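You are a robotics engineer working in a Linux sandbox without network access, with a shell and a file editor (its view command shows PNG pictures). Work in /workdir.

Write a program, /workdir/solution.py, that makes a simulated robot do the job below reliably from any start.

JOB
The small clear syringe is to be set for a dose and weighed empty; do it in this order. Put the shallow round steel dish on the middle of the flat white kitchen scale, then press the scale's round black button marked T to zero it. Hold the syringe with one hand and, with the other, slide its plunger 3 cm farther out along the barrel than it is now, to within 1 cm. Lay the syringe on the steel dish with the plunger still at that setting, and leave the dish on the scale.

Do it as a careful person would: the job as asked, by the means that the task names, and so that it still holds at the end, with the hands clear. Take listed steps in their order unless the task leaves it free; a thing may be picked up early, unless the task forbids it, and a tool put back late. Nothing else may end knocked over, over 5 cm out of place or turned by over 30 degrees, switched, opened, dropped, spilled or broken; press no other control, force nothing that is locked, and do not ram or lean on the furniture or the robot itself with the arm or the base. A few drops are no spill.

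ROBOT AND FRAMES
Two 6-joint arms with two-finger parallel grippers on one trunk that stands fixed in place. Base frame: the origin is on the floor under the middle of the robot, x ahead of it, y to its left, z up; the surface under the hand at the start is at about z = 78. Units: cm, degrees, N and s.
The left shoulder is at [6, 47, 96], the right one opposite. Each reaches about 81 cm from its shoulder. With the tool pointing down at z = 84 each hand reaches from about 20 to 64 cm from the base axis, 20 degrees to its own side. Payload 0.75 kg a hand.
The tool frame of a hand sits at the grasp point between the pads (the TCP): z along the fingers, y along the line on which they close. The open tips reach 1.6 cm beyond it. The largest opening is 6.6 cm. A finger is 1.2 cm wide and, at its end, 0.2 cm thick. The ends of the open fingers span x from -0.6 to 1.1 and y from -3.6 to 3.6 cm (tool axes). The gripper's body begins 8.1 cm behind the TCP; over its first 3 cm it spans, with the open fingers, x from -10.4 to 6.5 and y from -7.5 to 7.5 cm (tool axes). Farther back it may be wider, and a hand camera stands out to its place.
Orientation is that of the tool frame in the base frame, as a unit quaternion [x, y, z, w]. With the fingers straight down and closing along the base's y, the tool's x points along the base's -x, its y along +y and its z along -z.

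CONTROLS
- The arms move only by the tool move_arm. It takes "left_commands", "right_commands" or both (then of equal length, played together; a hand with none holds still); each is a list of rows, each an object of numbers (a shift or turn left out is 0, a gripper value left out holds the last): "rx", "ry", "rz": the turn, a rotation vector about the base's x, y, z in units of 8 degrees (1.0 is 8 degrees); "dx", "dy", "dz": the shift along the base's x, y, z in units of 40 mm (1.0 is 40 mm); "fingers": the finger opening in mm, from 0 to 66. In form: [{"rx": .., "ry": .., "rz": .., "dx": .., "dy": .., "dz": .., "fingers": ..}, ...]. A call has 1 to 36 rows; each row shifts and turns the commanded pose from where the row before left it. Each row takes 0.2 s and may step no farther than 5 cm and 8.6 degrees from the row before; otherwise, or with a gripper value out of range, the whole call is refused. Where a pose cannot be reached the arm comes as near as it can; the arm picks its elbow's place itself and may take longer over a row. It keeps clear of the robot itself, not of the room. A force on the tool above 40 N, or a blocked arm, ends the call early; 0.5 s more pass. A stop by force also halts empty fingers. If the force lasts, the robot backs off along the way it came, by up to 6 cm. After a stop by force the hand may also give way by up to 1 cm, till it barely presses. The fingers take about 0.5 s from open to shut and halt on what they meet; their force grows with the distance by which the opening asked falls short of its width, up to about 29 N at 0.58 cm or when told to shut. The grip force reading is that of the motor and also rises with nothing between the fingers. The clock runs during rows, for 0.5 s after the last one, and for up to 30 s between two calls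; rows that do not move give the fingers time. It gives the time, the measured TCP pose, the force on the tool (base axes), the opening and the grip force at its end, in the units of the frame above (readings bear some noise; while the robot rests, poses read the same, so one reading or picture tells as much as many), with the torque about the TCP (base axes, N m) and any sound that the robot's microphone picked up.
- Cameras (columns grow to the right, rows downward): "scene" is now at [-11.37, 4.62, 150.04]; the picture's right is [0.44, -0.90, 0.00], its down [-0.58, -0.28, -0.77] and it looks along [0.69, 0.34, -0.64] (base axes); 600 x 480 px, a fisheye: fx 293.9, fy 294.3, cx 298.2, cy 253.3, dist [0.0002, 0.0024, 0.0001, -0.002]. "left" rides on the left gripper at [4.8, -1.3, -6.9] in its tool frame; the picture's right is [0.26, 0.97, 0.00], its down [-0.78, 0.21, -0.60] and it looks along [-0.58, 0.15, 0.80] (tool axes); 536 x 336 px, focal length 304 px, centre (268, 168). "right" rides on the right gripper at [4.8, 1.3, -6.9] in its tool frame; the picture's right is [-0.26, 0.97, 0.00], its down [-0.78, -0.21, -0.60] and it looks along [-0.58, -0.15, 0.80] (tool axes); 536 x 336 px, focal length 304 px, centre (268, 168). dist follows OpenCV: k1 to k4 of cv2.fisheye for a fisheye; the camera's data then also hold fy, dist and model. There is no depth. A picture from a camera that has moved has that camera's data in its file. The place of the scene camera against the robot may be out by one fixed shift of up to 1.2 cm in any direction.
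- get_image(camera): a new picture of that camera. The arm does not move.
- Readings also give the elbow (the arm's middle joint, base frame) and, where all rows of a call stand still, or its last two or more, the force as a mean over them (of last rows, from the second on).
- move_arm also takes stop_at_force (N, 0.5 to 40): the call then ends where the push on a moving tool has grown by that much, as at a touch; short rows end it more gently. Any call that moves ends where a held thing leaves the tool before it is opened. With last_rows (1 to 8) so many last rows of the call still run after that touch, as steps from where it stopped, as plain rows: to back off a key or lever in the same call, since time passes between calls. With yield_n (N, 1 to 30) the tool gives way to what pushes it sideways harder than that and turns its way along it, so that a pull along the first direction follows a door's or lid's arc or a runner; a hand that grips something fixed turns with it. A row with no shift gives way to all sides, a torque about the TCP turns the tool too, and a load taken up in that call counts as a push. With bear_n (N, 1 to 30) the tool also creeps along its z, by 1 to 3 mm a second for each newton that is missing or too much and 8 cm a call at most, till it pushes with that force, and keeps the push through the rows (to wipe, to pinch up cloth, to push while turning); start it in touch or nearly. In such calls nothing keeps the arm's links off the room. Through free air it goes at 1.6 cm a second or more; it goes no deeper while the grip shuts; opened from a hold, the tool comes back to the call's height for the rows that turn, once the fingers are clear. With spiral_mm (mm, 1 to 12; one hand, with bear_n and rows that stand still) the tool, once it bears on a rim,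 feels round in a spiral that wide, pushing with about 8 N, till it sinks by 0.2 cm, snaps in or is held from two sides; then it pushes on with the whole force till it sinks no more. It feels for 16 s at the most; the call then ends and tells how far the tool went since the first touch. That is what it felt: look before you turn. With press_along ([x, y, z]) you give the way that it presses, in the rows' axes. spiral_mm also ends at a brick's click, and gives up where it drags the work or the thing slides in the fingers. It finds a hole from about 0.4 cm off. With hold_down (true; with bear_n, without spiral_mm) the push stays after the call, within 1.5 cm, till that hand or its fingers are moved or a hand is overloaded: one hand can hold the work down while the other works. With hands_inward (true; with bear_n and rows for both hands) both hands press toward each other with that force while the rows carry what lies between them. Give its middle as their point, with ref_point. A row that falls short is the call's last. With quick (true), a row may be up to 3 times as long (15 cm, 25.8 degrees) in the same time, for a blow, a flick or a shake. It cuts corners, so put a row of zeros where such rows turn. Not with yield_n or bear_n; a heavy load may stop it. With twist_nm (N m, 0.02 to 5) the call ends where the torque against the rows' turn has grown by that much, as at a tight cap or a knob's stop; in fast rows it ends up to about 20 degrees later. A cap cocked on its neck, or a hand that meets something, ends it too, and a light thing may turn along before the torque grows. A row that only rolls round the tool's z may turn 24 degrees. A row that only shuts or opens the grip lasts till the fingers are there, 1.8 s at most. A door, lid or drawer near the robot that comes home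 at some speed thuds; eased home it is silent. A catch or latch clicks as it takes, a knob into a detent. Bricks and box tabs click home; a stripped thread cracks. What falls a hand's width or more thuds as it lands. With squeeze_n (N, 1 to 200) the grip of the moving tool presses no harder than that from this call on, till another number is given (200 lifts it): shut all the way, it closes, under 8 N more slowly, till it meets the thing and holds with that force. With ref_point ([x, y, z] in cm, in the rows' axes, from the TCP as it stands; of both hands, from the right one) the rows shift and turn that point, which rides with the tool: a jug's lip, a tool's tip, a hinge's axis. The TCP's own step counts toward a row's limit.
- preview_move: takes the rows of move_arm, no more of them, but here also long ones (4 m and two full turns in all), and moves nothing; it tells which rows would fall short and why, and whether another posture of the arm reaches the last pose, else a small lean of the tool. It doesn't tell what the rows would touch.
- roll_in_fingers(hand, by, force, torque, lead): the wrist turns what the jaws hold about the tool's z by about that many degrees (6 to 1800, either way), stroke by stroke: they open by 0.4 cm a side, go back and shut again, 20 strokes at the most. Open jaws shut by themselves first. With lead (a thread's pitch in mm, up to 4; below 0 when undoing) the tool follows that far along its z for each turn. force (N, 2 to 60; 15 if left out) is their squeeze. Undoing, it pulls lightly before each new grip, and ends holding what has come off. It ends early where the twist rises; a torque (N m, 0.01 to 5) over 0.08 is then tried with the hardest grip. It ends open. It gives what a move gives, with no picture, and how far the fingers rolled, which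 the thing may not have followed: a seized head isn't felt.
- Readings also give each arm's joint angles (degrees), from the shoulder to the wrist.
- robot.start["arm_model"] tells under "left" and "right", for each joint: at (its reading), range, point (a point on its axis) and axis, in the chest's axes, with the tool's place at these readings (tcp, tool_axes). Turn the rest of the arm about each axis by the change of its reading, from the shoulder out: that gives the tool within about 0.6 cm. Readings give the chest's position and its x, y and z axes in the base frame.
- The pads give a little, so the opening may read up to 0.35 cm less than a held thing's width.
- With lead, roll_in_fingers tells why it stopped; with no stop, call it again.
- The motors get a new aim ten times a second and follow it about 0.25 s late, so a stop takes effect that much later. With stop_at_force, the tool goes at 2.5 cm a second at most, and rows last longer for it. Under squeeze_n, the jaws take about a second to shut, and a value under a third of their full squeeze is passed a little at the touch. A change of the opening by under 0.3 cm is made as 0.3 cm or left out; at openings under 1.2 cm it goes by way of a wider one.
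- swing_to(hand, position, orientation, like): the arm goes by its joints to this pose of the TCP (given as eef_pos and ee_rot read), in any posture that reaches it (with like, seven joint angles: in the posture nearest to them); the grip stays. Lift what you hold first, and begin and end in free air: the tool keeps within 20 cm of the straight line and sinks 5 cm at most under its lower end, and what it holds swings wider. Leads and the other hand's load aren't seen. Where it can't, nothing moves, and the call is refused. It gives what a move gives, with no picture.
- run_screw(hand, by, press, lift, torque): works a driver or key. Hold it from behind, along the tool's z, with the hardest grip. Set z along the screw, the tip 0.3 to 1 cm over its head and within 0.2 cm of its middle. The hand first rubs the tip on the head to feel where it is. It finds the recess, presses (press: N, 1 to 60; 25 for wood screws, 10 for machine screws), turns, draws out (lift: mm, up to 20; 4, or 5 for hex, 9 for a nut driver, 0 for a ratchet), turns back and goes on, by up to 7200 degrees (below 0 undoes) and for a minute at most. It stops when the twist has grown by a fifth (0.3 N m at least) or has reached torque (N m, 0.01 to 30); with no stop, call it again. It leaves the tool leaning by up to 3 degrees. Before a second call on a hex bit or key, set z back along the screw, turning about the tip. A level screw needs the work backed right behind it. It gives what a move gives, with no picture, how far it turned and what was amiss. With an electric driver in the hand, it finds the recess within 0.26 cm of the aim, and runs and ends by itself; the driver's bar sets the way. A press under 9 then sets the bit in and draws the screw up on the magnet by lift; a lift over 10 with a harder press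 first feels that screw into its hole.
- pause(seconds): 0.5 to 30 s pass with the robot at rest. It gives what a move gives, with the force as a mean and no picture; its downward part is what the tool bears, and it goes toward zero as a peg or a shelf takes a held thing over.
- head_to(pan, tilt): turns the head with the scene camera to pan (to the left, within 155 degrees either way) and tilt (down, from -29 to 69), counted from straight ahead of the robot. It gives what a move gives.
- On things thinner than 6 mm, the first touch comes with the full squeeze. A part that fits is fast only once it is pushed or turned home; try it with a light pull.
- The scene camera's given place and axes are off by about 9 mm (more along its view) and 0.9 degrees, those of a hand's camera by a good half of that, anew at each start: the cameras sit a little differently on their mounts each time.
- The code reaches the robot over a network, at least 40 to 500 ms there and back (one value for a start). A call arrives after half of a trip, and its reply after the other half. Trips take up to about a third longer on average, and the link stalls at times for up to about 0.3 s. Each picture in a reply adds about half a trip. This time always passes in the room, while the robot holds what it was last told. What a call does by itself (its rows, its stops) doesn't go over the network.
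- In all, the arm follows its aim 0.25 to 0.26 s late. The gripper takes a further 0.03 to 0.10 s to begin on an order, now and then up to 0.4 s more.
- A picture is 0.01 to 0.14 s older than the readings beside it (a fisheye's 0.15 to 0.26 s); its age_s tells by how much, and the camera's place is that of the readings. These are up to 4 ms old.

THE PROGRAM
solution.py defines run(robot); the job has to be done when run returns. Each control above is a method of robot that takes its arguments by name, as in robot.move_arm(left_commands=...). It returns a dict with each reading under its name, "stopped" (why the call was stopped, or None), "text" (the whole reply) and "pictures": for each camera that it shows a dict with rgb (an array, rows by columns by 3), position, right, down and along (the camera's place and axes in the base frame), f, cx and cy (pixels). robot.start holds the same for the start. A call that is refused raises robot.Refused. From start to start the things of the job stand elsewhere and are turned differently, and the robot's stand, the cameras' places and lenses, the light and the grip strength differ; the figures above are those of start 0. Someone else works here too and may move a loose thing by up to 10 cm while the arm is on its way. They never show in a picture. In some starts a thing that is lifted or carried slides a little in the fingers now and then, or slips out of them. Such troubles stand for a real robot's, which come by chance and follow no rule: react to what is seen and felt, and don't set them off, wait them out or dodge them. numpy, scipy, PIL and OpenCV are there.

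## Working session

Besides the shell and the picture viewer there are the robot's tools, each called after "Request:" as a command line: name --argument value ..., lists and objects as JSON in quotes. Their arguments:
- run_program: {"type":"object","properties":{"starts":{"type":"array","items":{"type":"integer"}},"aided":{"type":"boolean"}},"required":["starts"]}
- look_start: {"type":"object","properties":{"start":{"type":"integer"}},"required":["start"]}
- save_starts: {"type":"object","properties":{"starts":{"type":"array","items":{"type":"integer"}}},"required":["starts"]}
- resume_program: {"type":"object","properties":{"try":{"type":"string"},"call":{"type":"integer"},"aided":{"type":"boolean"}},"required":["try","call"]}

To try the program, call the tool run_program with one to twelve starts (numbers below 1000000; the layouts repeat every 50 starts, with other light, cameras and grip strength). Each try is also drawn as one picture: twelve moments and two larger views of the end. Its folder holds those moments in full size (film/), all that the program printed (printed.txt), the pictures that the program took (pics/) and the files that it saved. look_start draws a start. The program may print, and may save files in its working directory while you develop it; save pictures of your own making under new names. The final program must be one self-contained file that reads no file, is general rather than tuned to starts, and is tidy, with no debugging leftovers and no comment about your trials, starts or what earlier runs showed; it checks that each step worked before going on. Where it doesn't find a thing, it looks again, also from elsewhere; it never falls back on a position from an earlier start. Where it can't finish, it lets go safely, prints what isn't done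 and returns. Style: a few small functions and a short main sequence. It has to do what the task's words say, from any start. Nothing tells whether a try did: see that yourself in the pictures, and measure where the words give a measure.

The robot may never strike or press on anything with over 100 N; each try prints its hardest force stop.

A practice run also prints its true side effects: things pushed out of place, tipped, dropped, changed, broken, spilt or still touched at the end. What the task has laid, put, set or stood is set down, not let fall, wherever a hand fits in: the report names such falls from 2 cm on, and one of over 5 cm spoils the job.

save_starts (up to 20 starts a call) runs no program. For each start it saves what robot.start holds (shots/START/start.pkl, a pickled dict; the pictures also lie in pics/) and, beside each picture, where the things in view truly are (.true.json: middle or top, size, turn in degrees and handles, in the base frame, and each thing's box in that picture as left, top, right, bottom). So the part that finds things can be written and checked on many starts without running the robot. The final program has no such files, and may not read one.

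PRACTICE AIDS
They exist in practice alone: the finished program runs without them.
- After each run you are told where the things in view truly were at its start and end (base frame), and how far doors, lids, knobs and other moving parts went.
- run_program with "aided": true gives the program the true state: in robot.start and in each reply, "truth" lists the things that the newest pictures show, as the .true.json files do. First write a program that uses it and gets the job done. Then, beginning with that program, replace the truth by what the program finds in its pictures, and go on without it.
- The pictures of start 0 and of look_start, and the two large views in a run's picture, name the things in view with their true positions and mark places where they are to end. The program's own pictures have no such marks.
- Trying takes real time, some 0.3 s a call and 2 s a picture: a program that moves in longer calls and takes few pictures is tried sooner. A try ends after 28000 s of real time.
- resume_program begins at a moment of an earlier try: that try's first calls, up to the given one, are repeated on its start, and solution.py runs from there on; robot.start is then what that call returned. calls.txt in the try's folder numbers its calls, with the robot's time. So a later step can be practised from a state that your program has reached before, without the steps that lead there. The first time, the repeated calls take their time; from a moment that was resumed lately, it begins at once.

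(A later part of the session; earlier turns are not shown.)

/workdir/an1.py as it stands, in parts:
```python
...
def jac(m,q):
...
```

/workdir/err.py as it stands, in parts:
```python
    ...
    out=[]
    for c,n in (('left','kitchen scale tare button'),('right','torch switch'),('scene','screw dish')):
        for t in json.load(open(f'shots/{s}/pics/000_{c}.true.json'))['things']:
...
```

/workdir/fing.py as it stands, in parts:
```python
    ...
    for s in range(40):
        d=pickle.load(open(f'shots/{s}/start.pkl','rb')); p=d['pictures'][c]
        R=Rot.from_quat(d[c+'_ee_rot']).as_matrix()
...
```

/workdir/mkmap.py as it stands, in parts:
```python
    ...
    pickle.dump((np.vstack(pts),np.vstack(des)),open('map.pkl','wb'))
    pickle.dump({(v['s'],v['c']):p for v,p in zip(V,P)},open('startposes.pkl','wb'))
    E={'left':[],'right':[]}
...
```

```bash
cd /workdir; cat > an2.py <<'E'
from an1 import *
from scipy.optimize import least_squares
for s in (1,2,3,5):
  D=pickle.load(open(f'runs/004_start{s}/log.pkl','rb'))
  for h in ('left','right'):
    rows=[];prev=None
    for l in D['log']:
        if l['h']!=h: continue
        o=l['o'];q=np.array(o[h+'_joint angles']);J,tcp=jac(D['model'][h],q);Rm=Rot.from_quat(o[h+'_ee_rot'])
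        e=np.r_[l['p']-o[h+'_eef_pos'],(Rot.from_quat(l['q'])*Rm.inv()).as_rotvec(degrees=True)]
        if prev is not None: rows.append((J,e,np.delete(q-prev,2),np.delete(q,2),o[h+'_contact_force']))
        prev=q
    if s==2 and h=='right':
        for J,e,dq,q,F in rows[:26]: print(e,np.linalg.solve(J,e),dq.round(1),F)
E
python3 an2.py
```

```text
[ 0.03 -0.02  0.1   0.   -0.57 -0.11] [ 0.13 -0.32  0.15 -0.31 -0.32  0.3 ] [-0.2 -0.2  0.4  0.1 -0.1 -0.1] [9.4, 7.1, 2.2]
[ 0.3   0.19 -0.15  0.33  0.38 -0.47] [-0.3   0.91 -1.32  0.52  0.47  0.01] [ 11.2  39.1 -39.4  -8.7  11.2  64.3] [-14.4, -15.2, -4.0]
[ 0.15  0.05 -0.64  0.23  0.68 -0.5 ] [-0.35  1.01 -0.54  0.65 -0.14 -0.04] [ 0.   3.4  5.3 -0.1 -9.   1.4] [3.6, 3.2, 5.3]
[ 0.15  0.22  0.29  0.58  0.38 -0.47] [-0.24  0.25 -1.11  0.74  0.73 -0.12] [ 0.3  0.   0.6  0.  -0.1  0.4] [7.8, 6.7, 0.6]
[ 0.24  0.11 -0.06  0.8   0.04 -0.28] [-0.35  0.19 -0.35  0.59 -0.38 -0.24] [-1.6  0.   2.9 -0.3 -2.7 -1. ] [8.2, 8.0, 2.3]
[ 0.46  0.47  1.47  1.93 -1.08 -0.6 ] [-0.27 -0.9  -1.74  0.78  0.56  0.05] [-0.1 -3.5 -5.2  0.  10.2 -1.8] [-1.5, -0.3, -8.0]
[ 0.37  0.39 -0.38  0.27  0.05  0.17] [-0.08  1.19 -1.37  0.2  -0.07 -0.29] [  5.5   0.9  -4.9  -7.7  -4.4 -17.9] [-13.1, -15.3, -0.5]
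[ 0.39  0.12 -0.83 -0.21  0.71 -0.42] [-0.38  1.78 -1.55  0.42  0.37 -0.2 ] [ 0.2  2.5  5.4 -0.6 -8.4  2.3] [3.5, 2.8, 5.8]
[ 0.15  0.14  0.07  0.29  0.34 -0.45] [-0.2   0.43 -1.    0.53  0.59 -0.09] [ 0.4  0.   0.7  0.  -0.1  0.3] [8.4, 7.1, 1.8]
[ 0.76  0.3  -0.42  0.38  0.2  -0.43] [-0.55  1.77 -2.47  0.45  0.46 -0.42] [-0.9  2.3 -1.3 -0.1 -1.  -0.6] [-13.1, -13.6, 0.8]
[ 0.46  0.36  1.99  1.8  -0.88 -0.63] [-0.33 -1.01 -2.33  0.66  1.42 -0.25] [-0.3 -0.9 -6.8  0.2  9.1 -3.1] [-1.4, -1.4, -7.8]
[ 0.02  0.2   0.88  0.96 -0.79  0.21] [ 0.08 -1.03 -0.1   0.24 -0.06 -0.21] [ -7.5 -13.6  18.8  24.   -9.5 -38.1] [16.6, 12.2, 0.7]
[ 0.05  0.18  0.87  0.72 -1.02  0.1 ] [ 0.17 -1.04 -0.1  -0.08 -0.12  0.09] [-0.1  0.   0.   0.3  0.  -0.3] [14.2, 11.8, 0.7]
[ 0.04  0.24  0.87  0.73 -1.02  0.21] [ 0.24 -1.   -0.18 -0.08 -0.08  0.04] [ 0.  -0.5  1.9  0.1 -1.4 -0.1] [16.1, 12.7, -0.4]
[ 0.31  0.54 -0.29 -0.08 -0.09  0.06] [ 0.31  1.26 -1.46 -0.13  0.14  0.32] [ 1.5  0.  -0.8  0.  -0.6  1.3] [-12.2, -11.1, -1.0]
[ 0.15  0.32  0.12 -0.19  0.02  0.07] [ 0.24  0.64 -1.28 -0.16  0.75  0.31] [ 0.   0.1 -1.4  0.   1.2  0.2] [-11.1, -10.4, -4.3]
[ 0.04  0.03 -0.79 -1.48 -0.27 -0.13] [ 0.41  1.28 -0.21 -1.17  0.35  0.83] [ 12.5   1.2   0.  -35.3  -3.8  -8.1] [0.9, -0.3, 4.8]
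[ 0.07  0.1  -0.94 -0.89 -0.52 -0.35] [ 0.37  1.3   0.05 -1.17 -0.35  1.45] [ 0.   1.6  1.8 -0.7 -2.5  1.4] [1.9, 2.8, 5.7]
[ 0.1   0.09 -0.66 -0.59 -0.69 -0.38] [ 0.33  0.98  0.02 -1.14 -0.33  1.46] [ 0.1  0.   1.9 -0.3 -1.4  0.8] [3.2, 6.5, 4.5]
[ 0.12  0.49 -0.37 -0.64 -0.57 -0.3 ] [ 0.56  1.39 -1.31 -0.83  0.62  0.97] [ 0.6  0.9 -3.   0.2  2.1 -0.4] [-9.9, -15.4, -2.0]
[ 0.18  0.42  0.69  0.39 -1.15 -0.38] [ 0.39 -0.01 -1.14 -0.67  0.58  0.81] [ 0.1  0.2 -2.1  0.5  2.7 -1.4] [-5.1, -7.5, -5.9]
[ 0.15 -0.01  0.82  1.85 -0.51 -0.61] [-0.51 -1.31  0.25  0.85 -0.69  0.01] [-6.6 -7.8 10.9  6.9 -6.3 77. ] [9.9, 12.3, -0.9]
[ 0.07 -0.11 -0.83  0.28  0.66 -0.16] [-0.45  0.78  0.35  0.57 -1.04 -0.23] [ 0.   1.9  4.3 -1.3 -7.5  3.6] [2.2, 2.7, 6.4]
[ 0.23  0.22 -0.42  0.67  0.61 -0.3 ] [-0.41  0.83 -0.66  0.97 -0.43 -0.43] [ 0.7  0.6 -1.5  0.   1.3  0.1] [-10.6, -13.5, -1.3]
[ 0.02 -0.02  0.36  1.14 -0.04 -0.39] [-0.34 -0.78  0.38  0.7  -0.56 -0.09] [1.6 0.  0.8 0.  0.5 1.6] [9.6, 9.4, -2.2]
[ 0.32  0.27  1.22  2.03 -0.48 -0.07] [-0.51 -1.28 -0.68  1.04 -0.18 -0.83] [ 0.2 -2.6 -2.6  1.   6.1 -2.1] [-0.2, -1.3, -7.6]
```

```bash
cd /workdir; cat > an3.py <<'E'
import pickle,numpy as np,cv2
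def rect(pic,R,p,c,yaw,z,ax,ay,res):
    a=np.radians(yaw);u=np.array([np.cos(a),np.sin(a),0]);v=np.array([np.sin(a),-np.cos(a),0])
    X,Y=np.meshgrid(np.arange(*ax,res),np.arange(*ay,res))
    q=(np.r_[c[:2],z]+X[...,None]*u+Y[...,None]*v-p)@R
    return cv2.remap(pic['rgb'][...,::-1].copy(),(q[...,0]/q[...,2]*304+267.5).astype('f'),(q[...,1]/q[...,2]*304+167.5).astype('f'),cv2.INTER_CUBIC)
if __name__=='__main__':
  tiles=[]
  for s in (1,2,3,5):
    D=pickle.load(open(f'runs/004_start{s}/log2.pkl','rb')); t=[t for t in D['truth'] if t['name']=='syringe'][0]; c=np.array(t['centre'])
    L=[]
    for l in D['log']:
        if l['pic'] and l.get('true'):
            R,p,n=l['true']; im=rect(l['pic'],R,p,c,t['yaw'],78.85,(-7,9),(-2.5,2.5),.02)
            if (im.max(2)<30).mean()<.25: L.append((np.linalg.norm(p-c)+1.0*np.linalg.norm((p-c)[:2]),im,p-c))
    L.sort(key=lambda x:x[0])
    for _,im,d in L[:3]:
        for k in range(-7,9): cv2.line(im,(int((k+7)/.02),0),(int((k+7)/.02),14 if k else 30),(0,255,0),1)
        for k in range(-2,3): cv2.line(im,(0,int((k+2.5)/.02)),(14,int((k+2.5)/.02)),(0,255,0),1)
        cv2.putText(im,f'{s} {d.round(1)}',(20,240),0,.5,(0,255,255)); tiles.append(im)
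  tiles=tiles[:10]
  cv2.imwrite('v/a.png',np.vstack([np.hstack(tiles[i:i+2]) for i in range(0,len(tiles)-1,2)]))
E
python3 an3.py
```

```text
(no output)
```

View /workdir/v/a.png

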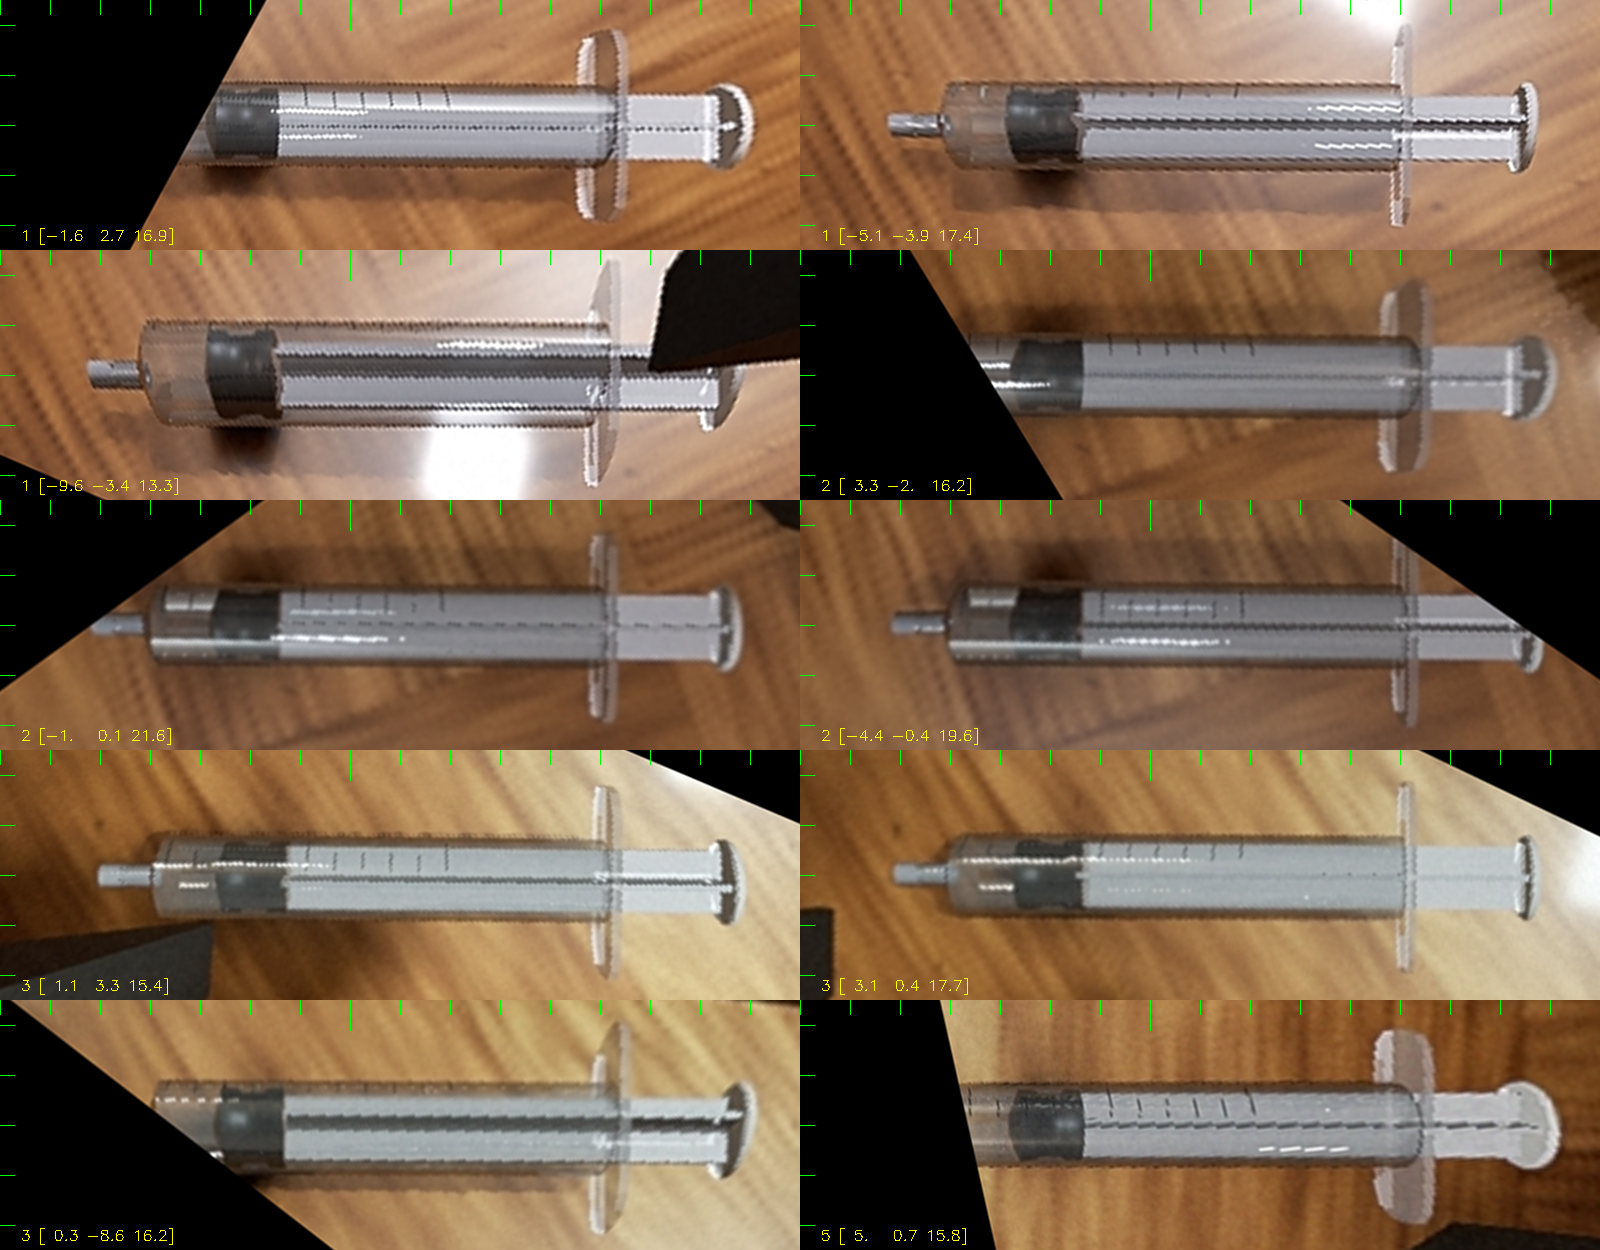

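```bash
cd /workdir; cat > fing2.py <<'E'
import pickle,numpy as np,cv2
from scipy.optimize import least_squares
from scipy.ndimage import map_coordinates
np.set_printoptions(precision=3,suppress=True,linewidth=200)
CAM={'left':(np.array([4.771,-1.259,-7.001]),np.array([[0.256,0.967,-0.001],[-0.776,0.205,-0.597],[-0.576,0.153,0.803]])),
'right':(np.array([4.776,1.264,-6.882]),np.array([[-0.256,0.967,0],[-0.776,-0.206,-0.597],[-0.577,-0.153,0.803]]))}
V=[]
for s in range(40):
    for c in CAM: V.append((c,cv2.imread(f'shots/{s}/pics/000_{c}.png').max(2).astype('f')))
def model(m):
    A=[m[0],0,-1.5];B=[m[1],0,m[2]];C=[m[3],m[4],m[5]];D=[m[6],m[7],-0.5]
    return np.array([A,B,C,D])
def pts(m,c,t):
    out=[];nor=[]
    for side in (-1,1):
        P=model(m); P[:,1]=side*(3.3+P[:,1]); q=(P-CAM[c][0]-t)@CAM[c][1].T; uv=q[:,:2]/q[:,2:]*304+[267.5,167.5]
        for k,n in ((0,12),(1,6),(2,12)):
            w=np.linspace(.12,.88,n)[:,None]; d=uv[k+1]-uv[k]; d/=np.linalg.norm(d)
            out.append(uv[k]*(1-w)+uv[k+1]*w); nor.append(np.tile(np.array([-d[1],d[0]])*-side,(n,1)))
    return np.vstack(out),np.vstack(nor)
m=np.array([-1.1,-.3,1.6,.9,0,1.6,1.6,.5]); m=np.array([-1.1,-0.1,1.6,.8,0.1,1.6,1.5,.5])
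T=np.zeros((len(V),3));rng=np.random.default_rng(0)
def samp(im,p): return map_coordinates(im,[p[...,1],p[...,0]],order=1,mode='nearest')
for i,(c,im) in enumerate(V):
    f=np.clip((im-25)/50,0,1)
    for sg,sp in ((6,1.3),(4,.5),(2,.2),(1.5,.08)):
        g=cv2.GaussianBlur(f,(0,0),sg); cand=T[i]+rng.uniform(-sp,sp,(300,3)); cand[0]=T[i]; sc=[]
        for t in cand:
            p,n=pts(m,c,t); sc.append((samp(g,p+n*sg)-samp(g,p-n*sg)).mean())
        T[i]=cand[np.argmax(sc)]
for it,W in enumerate((10,8,5,3,3)):
    E=[];Wt=[]
    for (c,im),t in zip(V,T):
        p,n=pts(m,c,t); o=np.arange(-W,W+.1,.25); L=im**1.0
        g=samp(L,p[:,None]+n[:,None]*(o+.7)[:,None])-samp(L,p[:,None]+n[:,None]*(o-.7)[:,None])
        E.append(p+n*o[g.argmax(1)][:,None]);Wt.append(g.max(1)>25)
    def r1(m,i,t):
        p,n=pts(m,V[i][0],t); return ((p-E[i])*n).sum(1)*Wt[i]
    def res(x): return np.r_[np.concatenate([r1(x[:8],i,t) for i,t in enumerate(x[8:].reshape(-1,3))]),x[8:]/2,(x[2]-1.6)*0,(x[7]-.5)*3,(x[4]-.1)*3]
    x=np.r_[m,T.ravel()]
    for k in range(4):
        r=res(x);J=np.zeros((len(r),len(x)))
        for j in range(8): d=x.copy();d[j]+=1e-5;J[:,j]=(res(d)-r)/1e-5
        for a in range(3):
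            d=x.copy();d[8+a::3]+=1e-5;dr=(res(d)-r)/1e-5
            for i in range(len(V)): J[60*i:60*i+60,8+3*i+a]=dr[60*i:60*i+60];J[60*len(V)+3*i+a,8+3*i+a]=.5
        w=1/(1+r**2);w[60*len(V):]=1; x-=np.linalg.solve(J.T@(J*w[:,None]),J.T@(w*r))
    m=x[:8];T=x[8:].reshape(-1,3); print(m,np.median(abs(r[r!=0])),T.std(0),T[::2].mean(0),T[1::2].mean(0))
print(model(m)); print(np.abs(T).max(0)); pickle.dump(T,open('mounts.pkl','wb'))
E
time python3 fing2.py; cat > an4.py <<'E'
from an3 import *
from pnp import *
tiles=[];L=[]
for s in (1,2,3,5):
    D=pickle.load(open(f'runs/004_start{s}/log2.pkl','rb')); c=np.array([t for t in D['truth'] if t['name']=='screw dish'][0]['centre'])
    for l in D['log']:
        if l['pic'] and l.get('true'):
            R,p,n=l['true']; im=rect(l['pic'],R,p,c,0,80.35,(-6,6),(-6,6),.03)
            if (im.max(2)<20).mean()<.25: L.append((np.linalg.norm((p-c)[:2]),im,p-c))
L.sort(key=lambda x:x[0])
for _,im,d in L[:4]:
    for r in (3.5,5): 
        for a in range(0,360,15): cv2.ellipse(im,(200,200),(int(r/.03),)*2,0,a,a+2,(0,255,0))
    cv2.putText(im,f'{d.round(1)}',(5,390),0,.5,(0,255,255)); tiles.append(im)
SP=pickle.load(open('startposes.pkl','rb'));t2=[]
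for s in (1,8):
    d=pickle.load(open(f'shots/{s}/start.pkl','rb'));R,p=SP[s,'left']
    im=rect(d['pictures']['left'],R,p,np.zeros(3),90,79.8,(-12,12),(-9,9),.03)
    for k in range(-12,12):
        cv2.line(im,(int((k+12)/.03),0),(int((k+12)/.03),14 if k else 30),(0,255,0),1);cv2.line(im,(0,int((k+9)/.03)),(14 if k else 30,int((k+9)/.03)),(0,255,0),1)
    t2.append(im)
cv2.imwrite('v/a.png',np.vstack([np.hstack(tiles),np.hstack(t2)]))
E
python3 an4.py
```

```text
[-0.771 -0.228  1.545  1.019 -0.176  1.177  1.239  0.939] 0.44411313895891147 [0.399 0.308 0.479] [ 0.002  0.028 -0.023] [-0.001 -0.064 -0.22 ]
[-0.745 -0.259  1.55   1.004 -0.169  1.198  1.208  0.991] 0.458917494309777 [0.403 0.309 0.483] [ 0.003  0.014 -0.057] [-0.003 -0.055 -0.242]
[-0.741 -0.265  1.555  0.997 -0.164  1.207  1.202  1.001] 0.4711457071784919 [0.404 0.31  0.484] [ 0.002  0.011 -0.062] [-0.002 -0.054 -0.245]
[-0.738 -0.266  1.546  0.998 -0.165  1.201  1.199  1.006] 0.4784890737172868 [0.405 0.311 0.486] [ 0.003  0.01  -0.067] [-0.002 -0.053 -0.246]
[-0.74  -0.264  1.549  0.996 -0.164  1.205  1.2    1.004] 0.4865354420041656 [0.406 0.311 0.486] [ 0.002  0.01  -0.065] [-0.002 -0.053 -0.245]
[[-0.74   0.    -1.5  ]
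 [-0.264  0.     1.549]
 [ 0.996 -0.164  1.205]
 [ 1.2    1.004 -0.5  ]]
[1.255 0.842 1.56 ]
real	0m24.857s
user	0m26.014s
sys	0m0.490s
```

View /workdir/v/a.png

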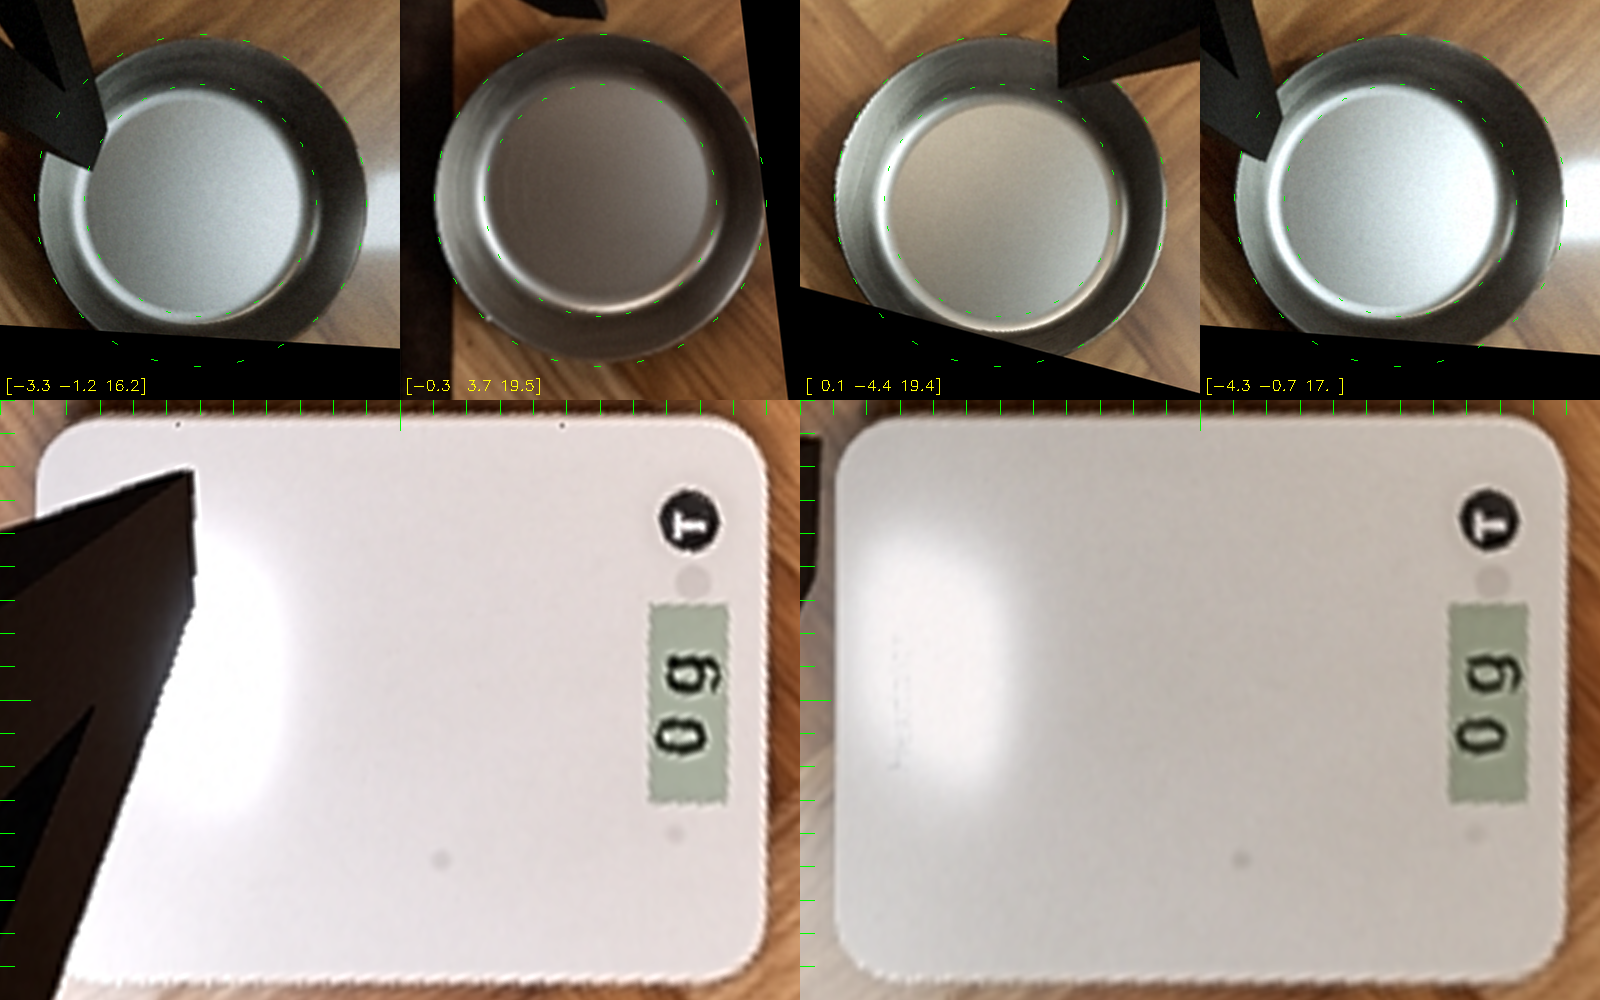

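```bash
cd /workdir; cat > an5.py <<'E'
import pickle,numpy as np,json
from scipy.spatial.transform import Rotation as Rot
np.set_printoptions(precision=2,suppress=True,linewidth=200)
SP=pickle.load(open('startposes.pkl','rb'));T=pickle.load(open('mounts.pkl','rb'));E=[];k=0;mt={}
for s in range(40):
    d=pickle.load(open(f'shots/{s}/start.pkl','rb'))
    sc=[t for t in json.load(open(f'shots/{s}/pics/000_scene.true.json'))['things'] if t['name']=='kitchen scale'][0]['centre']
    for c in ('left','right'):
        R,p=SP[s,c];p=p+[sc[0],sc[1],0];pic=d['pictures'][c];R0=np.array([pic['right'],pic['down'],pic['along']]).T
        Rm=Rot.from_quat(d[c+'_ee_rot']); tip=d[c+'_eef_pos']+Rm.apply([.3,0,1.55]); cam=pic['position']+Rm.apply(T[k]); mt[s,c]=T[k];k+=1
        E.append(p+R@R0.T@(tip-cam)-tip)
E=np.array(E);print(E.mean(0),E.std(0),np.percentile(E,[2,10,50,90,98],axis=0))
for s in (1,2,3,5):
    D=pickle.load(open(f'runs/004_start{s}/log2.pkl','rb'))
    for c in ('left','right'):
        E=[]
        for l in D['log']:
            if l['h']==c and l.get('true') and l['true'][2]>40:
                R,p,_=l['true'];pic=l['pic'];o=l['o'];R0=np.array([pic['right'],pic['down'],pic['along']]).T
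                Rm=Rot.from_quat(o[c+'_ee_rot']); tip=o[c+'_eef_pos']+Rm.apply([.3,0,1.55]); cam=pic['position']+Rm.apply(mt[s,c]); E.append(p+R@R0.T@(tip-cam)-tip)
        print(s,c,mt[s,c],np.mean(E,0),np.std(E,0))
E
python3 an5.py
```

```text
[-0.08 -0.13  0.04] [0.32 0.46 0.39] [[-0.7  -1.08 -0.67]
 [-0.42 -0.6  -0.21]
 [-0.09 -0.16  0.04]
 [ 0.34  0.44  0.35]
 [ 0.55  0.72  0.52]]
1 left [-0.25  0.04 -0.15] [-0.13 -0.5  -0.11] [0.14 0.21 0.17]
1 right [ 0.01 -0.1  -0.39] [-0.05  0.21 -0.04] [0.1  0.12 0.08]
2 left [-0.01 -0.05 -0.29] [0.2  0.39 0.01] [0.15 0.14 0.09]
2 right [-0.02 -0.76 -0.92] [ 1.14 -0.8  -1.98] [0.84 0.54 0.27]
3 left [-0.57  0.37 -0.15] [-0.15 -0.21  0.14] [0.14 0.17 0.15]
3 right [ 0.22 -0.55 -0.01] [-0.01  0.2  -0.12] [0.13 0.17 0.1 ]
5 left [-0.11  0.18  0.33] [0.01 0.3  0.75] [0.15 0.22 0.25]
5 right [ 0.03 -0.01  0.35] [-0.12  0.61  0.04] [0.15 0.26 0.24]
```

```bash
cd /workdir; cat > see.py <<'E'
"""Weigh an empty syringe: dish on the scale, tare, plunger out by 3 cm, syringe on the dish."""
import cv2
import numpy as np
from scipy.optimize import least_squares
from scipy.spatial.transform import Rotation as Rot

# Lengths are in cm and angles in degrees. A thing's pose is (x, y, yaw).
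BENCH = 78.0
SCALE_TOP = BENCH + 1.8
SCALE_HALF = (11.0, 8.5)     # the scale's x runs towards the end with the display
PAN, BUTTON, DISPLAY = (-1.5, 0.0), (8.6, 5.5), (8.6, 0.0)
BUTTON_RADIUS, BUTTON_HEIGHT = 0.93, 0.3
DISH_RADIUS, DISH_HEIGHT = 4.92, 2.35
BARREL_RADIUS = 0.85
HEAD = 8.85                  # the syringe's x runs from the back of the dark stopper to the head
DOSE = 3.0

TIP = np.array([0.3, 0.0, 1.55])    # middle of the fingertips, in tool axes
FINGER = np.array([[-0.74, 0, -1.5], [-0.26, 0, 1.55], [1.0, -0.16, 1.2], [1.2, 1.0, -0.5]])


# ---------------------------------------------------------------- pictures

def unit(yaw):
    return np.array([np.cos(np.radians(yaw)), np.sin(np.radians(yaw))])


def bearing(vector):
    return np.degrees(np.arctan2(vector[1], vector[0]))


def on(pose, point):
    """Base (x, y) of a point given in a thing's own axes."""
    return pose[:2] + point[0] * unit(pose[2]) + point[1] * unit(pose[2] + 90)


def grid(xs, ys):
    return np.stack(np.meshgrid(xs, ys, indexing="ij"), -1).reshape(-1, 2)


def ring(radius, count):
    return radius * unit(np.arange(count) * 360 / count).T


def pixels(picture, points):
    """Where base points lie in a picture."""
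    local = (points - picture["position"]) @ picture["axes"]
    flat = local[..., :2] / np.maximum(local[..., 2:], 1e-3)
    if picture.get("model") == "fisheye":
        radius = np.linalg.norm(flat, axis=-1, keepdims=True) + 1e-9
        angle = np.arctan(radius)
        flat = flat / radius * angle * np.polyval([*picture["dist"][::-1], 1], angle ** 2)
    return flat * [picture["f"], picture.get("fy", picture["f"])] + [picture["cx"] - 0.5, picture["cy"] - 0.5]


def on_plane(picture, spots, z):
    """Base points at height z that these pixels of a hand's picture show."""
    flat = (spots - [picture["cx"] - 0.5, picture["cy"] - 0.5]) / picture["f"]
    rays = np.c_[flat, np.ones(len(flat))] @ picture["axes"].T
    return picture["position"] + rays * (z - picture["position"][2]) / rays[:, 2:]


def lookup(image, spots):
    return cv2.remap(image, spots.astype(np.float32), None, cv2.INTER_LINEAR, borderValue=(np.nan,) * 4)


class TopView:
    """A picture redrawn as a level plane from above: log brightness and greyness, NaN where hidden."""

    def __init__(self, picture, z, centre, half):
        self.cell = 0.2 if picture.get("model") == "fisheye" else 0.06
        self.corner = np.asarray(centre[:2]) - half
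        steps = np.arange(0, 2 * half, self.cell)
        x, y = np.meshgrid(self.corner[0] + steps, self.corner[1] + steps)
        rgb = picture["rgb"].astype(np.float32) + 8
        rgb[picture["hidden"]] = np.nan
        rgb = cv2.GaussianBlur(lookup(rgb, pixels(picture, np.dstack([x, y, 0 * x + z]))), (3, 3), 0)
        self.image = np.log(np.dstack([rgb.mean(2) / 255, rgb[..., 2] / rgb[..., 0]]))

    def at(self, poses, points):
        """(brightness, greyness) at a thing's points, each as poses by points."""
        poses, points = np.atleast_2d(poses), np.atleast_2d(points)
        spots = (poses[:, :1] - self.corner[0] + 1j * (poses[:, 1:2] - self.corner[1])
                 + np.exp(1j * np.radians(poses[:, 2:3])) * (points[:, 0] + 1j * points[:, 1])) / self.cell
        values = lookup(self.image, np.dstack([spots.real, spots.imag]))
        return values[..., 0], values[..., 1]

    def stands_out(self, poses, inner, outer):
        """From -1 to 1: the inner points are grey and differ from the outer ones."""
        (light, grey), (light_out, grey_out) = self.at(poses, inner), self.at(poses, outer)
        both_grey = np.clip((grey_out + 0.35) / 0.15, 0, 1)
        contrast = (grey - grey_out) / 0.25 + both_grey * np.abs(light - light_out) / 0.4
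        return np.tanh(contrast) * np.clip((grey + 0.55) / 0.3, 0, 1)

    def darker(self, poses, dark, bright):
        """From -1 to 1: the first points are darker than the second."""
        return np.tanh((self.at(poses, bright)[0] - self.at(poses, dark)[0]) / 0.5)


def scale_signs(view, poses):
    long, wide = SCALE_HALF
    sides, ends = grid(np.linspace(-8.5, 8.5, 10), [-wide, wide]), grid([-long, long], np.linspace(-6, 6, 8))
    edge, out = np.r_[sides, ends], np.r_[np.sign(sides) * [0, 1], np.sign(ends) * [1, 0]]
    return [(0.3, view.stands_out(poses, edge - 0.25 * out, edge + 0.25 * out)),
            (0.4, view.stands_out(poses, edge - 1.2 * out, edge + 1.2 * out)),
            (0.3, view.darker(poses, BUTTON + ring(0.6, 8), BUTTON + ring(1.3, 8)))]


def button_signs(view, poses):
    return [(0.5, view.darker(poses, ring(BUTTON_RADIUS - gap, 16), ring(BUTTON_RADIUS + gap, 16)))
            for gap in (0.1, 0.3)]


def dish_signs(view, poses):
    rim = ring(1, 40)
    return [(0.4, view.stands_out(poses, rim * (DISH_RADIUS - 0.15), rim * (DISH_RADIUS + 0.15))),
            (0.4, view.stands_out(poses, rim * (DISH_RADIUS - 0.5), rim * (DISH_RADIUS + 0.5))),
            (0.2, view.darker(poses, rim[::2] * (DISH_RADIUS - 0.4), rim[::2] * 2))]


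def syringe_signs(view, poses):
    """The opaque plunger: a grey bar with a dark stopper at one end."""
    along = np.linspace(-1, HEAD - 0.5, 14)
    wide = np.minimum(*[view.stands_out(poses, grid(along, [0.35 * side]), grid(along, [1.3 * side]))
                        for side in (-1, 1)])
    tight = view.stands_out(poses, grid(along, [-0.45, 0.45]), grid(along, [-0.85, 0.85]))
    across = [-0.35, 0.35]
    return [(0.35, wide), (0.25, tight),
            (0.25, view.darker(poses, grid([-0.2, -0.6, -1.0], across), grid([0.2, 0.7, 1.5], across))),
            (0.15, view.stands_out(poses, grid([HEAD - 0.2, HEAD - 0.7], across), grid([HEAD + 0.4, HEAD + 0.9], across)))]


def climb(score, best, spread, rounds=9):
    """The best-scoring point near a guess, by random search in a shrinking box."""
    rng = np.random.default_rng(0)
    for shrink in 0.62 ** np.arange(rounds):
        tries = np.vstack([best, best + shrink * np.asarray(spread) * rng.uniform(-1, 1, (250, len(best)))])
        best = tries[np.argmax(score(tries))]
    return best


def matches(picture, signs, z, guess, radius, turn, step=(0.4, 5.0)):
    """Poses near a guess that fit a thing's signs, best first, as (pose, fit, share in sight)."""
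    view = TopView(picture, z, guess, radius + 15)

    def score(poses):
        return sum(weight * np.nan_to_num(values).mean(1) for weight, values in signs(view, poses))

    offsets = np.arange(-radius, radius + 1e-6, step[0])
    places = guess[:2] + grid(offsets, offsets)
    poses = np.array([np.c_[places, np.full(len(places), guess[2] + yaw)]
                      for yaw in np.arange(-turn, turn + 1e-6, step[1])]).reshape(-1, 3)
    scores = np.concatenate([score(poses[k:k + 20000]) for k in range(0, len(poses), 20000)])
    found = []
    while len(found) < 4 and scores.max() > 0:
        seed = poses[np.argmax(scores)]
        scores[(np.abs(poses - seed) < [2, 2, 30]).all(1)] = 0
        pose = climb(score, seed, [1.5 * step[0], 1.5 * step[0], min(turn, step[1])])
        sight = sum(weight * np.isfinite(values).mean() for weight, values in signs(view, pose))
        found.append((pose, score(pose)[0] / max(sight, 0.3), sight))
    return sorted(found, key=lambda match: -match[1] * match[2])


def finger_outline(rot, tcp, opening):
    """Base points round the end of each finger, as fingers by corners."""
    corners = FINGER + [0, opening / 2, 0]
    return np.array([tcp + rot.apply(corners * [1, side, 1]) for side in (-1, 1)])


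def camera_shift(pictures, rot, tcp, opening):
    """How far the hand's camera sits from its given place (tool axes), from the fingers' outline."""
    bright = np.max([picture["rgb"].max(2) for picture in pictures], 0).astype(np.float32)
    bright = np.clip((bright - 25) / 60, 0, 1)
    corners = finger_outline(rot, tcp, opening)
    share = np.linspace(0.12, 0.88, 8)[:, None]

    def score(shifts, image, gap):
        spots = pixels(pictures[-1], corners - rot.apply(shifts)[:, None, None])[:, :, :, None]
        edges = np.diff(spots, axis=2)
        out = edges[..., ::-1] * np.array([[-1, 1], [1, -1]])[:, None, None]
        out *= gap / np.linalg.norm(out, axis=-1, keepdims=True)
        spots = spots[:, :, :-1] + share * edges
        outside, inside = (lookup(image, (spots + side * out).reshape(len(shifts), -1, 2)) for side in (1, -1))
        return np.nan_to_num(outside - inside).mean(1)

    shift = np.zeros(3)
    for gap, spread in ((12, 1.5), (5, 0.6), (2, 0.25)):
        image = cv2.GaussianBlur(bright, (0, 0), 0.7 * gap)
        shift = climb(lambda shifts: score(shifts, image, gap), shift, [spread] * 3, 6)
    return shift, score(shift[None], image, gap)[0]


def grain_pairs(first, second):
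    """Pixels that show the same spots of the bench's grain in two pictures."""
    features = []
    for picture in (first, second):
        rgb = picture["rgb"]
        smooth = cv2.blur(rgb, (5, 5)).astype(int)
        wood = (smooth[..., 0] > 1.25 * smooth[..., 2] + 15) & ~picture["hidden"]
        grey = cv2.createCLAHE(3, (4, 4)).apply(cv2.cvtColor(rgb, cv2.COLOR_RGB2GRAY))
        features.append(cv2.SIFT_create(1500, contrastThreshold=0.015).detectAndCompute(
            grey, cv2.erode(wood.astype(np.uint8), np.ones((7, 7)))))
    (keys, marks), (keys2, marks2) = features
    if min(len(keys), len(keys2)) < 20:
        return np.empty((0, 2, 2))
    pairs = np.array([(keys[a.queryIdx].pt, keys2[a.trainIdx].pt)
                      for a, b in cv2.BFMatcher().knnMatch(marks, marks2, k=2) if a.distance < 0.85 * b.distance])
    if len(pairs) < 12:
        return np.empty((0, 2, 2))
    return pairs[cv2.findHomography(pairs[:, 0], pairs[:, 1], cv2.RANSAC, 1.5)[1][:, 0] > 0]


def hand_skew(pictures, tcps):
    """The turn from the hand's read to its true attitude: the one that makes the bench level in all views."""
    links = [(a, b, grain_pairs(pictures[a], pictures[b])) for a in range(len(pictures)) for b in range(a)]

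    def misfit(values):
        slack = values[4:].reshape(-1, 6)
        views = []
        for picture, tcp, own in zip(pictures, tcps, slack):
            turn = Rot.from_rotvec(values[:3] + own[:3], degrees=True)
            views.append(dict(picture, axes=turn.as_matrix() @ picture["axes"],
                              position=tcp + own[3:] + turn.apply(picture["position"] - tcp)))
        errors = [np.arcsinh(pixels(views[b], on_plane(views[a], pairs[:, 0], BENCH + values[3])) - pairs[:, 1])
                  for a, b, pairs in links]
        return np.r_[np.vstack(errors).ravel(), values[:4] / [3, 3, 3, 0.5], (slack / np.repeat([0.3, 0.15], 3)).ravel()]

    values = least_squares(misfit, np.zeros(4 + 6 * len(pictures))).x
    return Rot.from_rotvec(values[:3], degrees=True), sum(len(pairs) for _, _, pairs in links)
E
cat > t1.py <<'E'
import pickle,time,json
from see import *
np.set_printoptions(precision=2,suppress=True,linewidth=200)
def prep(p): return dict(p,axes=np.array([p['right'],p['down'],p['along']]).T,position=np.array(p['position']),hidden=np.zeros(p['rgb'].shape[:2],bool))
if __name__=='__main__':
  for s in (1,2,3,5):
    D=pickle.load(open(f'runs/004_start{s}/log2.pkl','rb'))
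    for c in ('left','right'):
        L=[l for l in D['log'] if l['h']==c and l.get('true') and l['true'][2]>40]
        out=[]
        for k in (0,3,6):
            ls=L[k:k+3]; o=ls[-1]['o']; rot=Rot.from_quat(o[c+'_ee_rot'])
            sh,q=camera_shift([prep(l['pic']) for l in ls],rot,np.array(o[c+'_eef_pos']),6.59); out.append(np.r_[sh,q])
        E=[];S=[]
        for l in L:
            R,p,_=l['true'];pic=l['pic'];o=l['o'];R0=prep(pic)['axes']
            Rm=Rot.from_quat(o[c+'_ee_rot']); tip=o[c+'_eef_pos']+Rm.apply([.3,0,1.55]); cam=pic['position']+Rm.apply(sh); E.append(p+R@R0.T@(tip-cam)-tip); S.append(Rot.from_matrix(R@R0.T).as_rotvec(degrees=True))
        print(s,c,*out,'tip',np.mean(E,0),np.std(E,0))
E
python3 t1.py
```

```text
1 left [-0.29  0.14 -0.16  0.71] [-0.25  0.07 -0.09  0.72] [-0.32  0.06 -0.1   0.67] tip [-0.17 -0.5  -0.07] [0.13 0.25 0.17]
1 right [ 0.07 -0.11 -0.4   0.46] [ 0.01 -0.13 -0.35  0.64] [ 0.06 -0.09 -0.3   0.49] tip [-0.05  0.2   0.04] [0.08 0.09 0.08]
2 left [-0.05  0.   -0.31  0.66] [-0.01  0.04 -0.32  0.65] [-0.07 -0.04 -0.29  0.57] tip [0.21 0.4  0.01] [0.19 0.17 0.1 ]
2 right [-0.92 -0.21  1.23  0.6 ] [-0.43 -0.47  0.37  0.48] [-0.88 -0.2   1.34  0.6 ] tip [ 0.2  -0.48  0.09] [0.12 0.05 0.09]
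3 left [-0.62  0.33 -0.12  0.61] [-0.62  0.43 -0.15  0.7 ] [-0.55  0.41 -0.07  0.75] tip [-0.16 -0.21  0.21] [0.13 0.16 0.14]
3 right [ 0.12 -0.47  0.12  0.63] [ 0.16 -0.62  0.12  0.49] [ 0.28 -0.51  0.1   0.57] tip [ 0.    0.21 -0.01] [0.11 0.14 0.11]
5 left [-0.1   0.27  0.36  0.71] [-0.16  0.21  0.31  0.67] [-0.09  0.15  0.33  0.64] tip [0.03 0.31 0.75] [0.15 0.21 0.25]
5 right [ 0.03 -0.03  0.51  0.63] [-0.05  0.01  0.45  0.6 ] [-0.05  0.04  0.5   0.66] tip [-0.17  0.61  0.17] [0.17 0.27 0.24]
```

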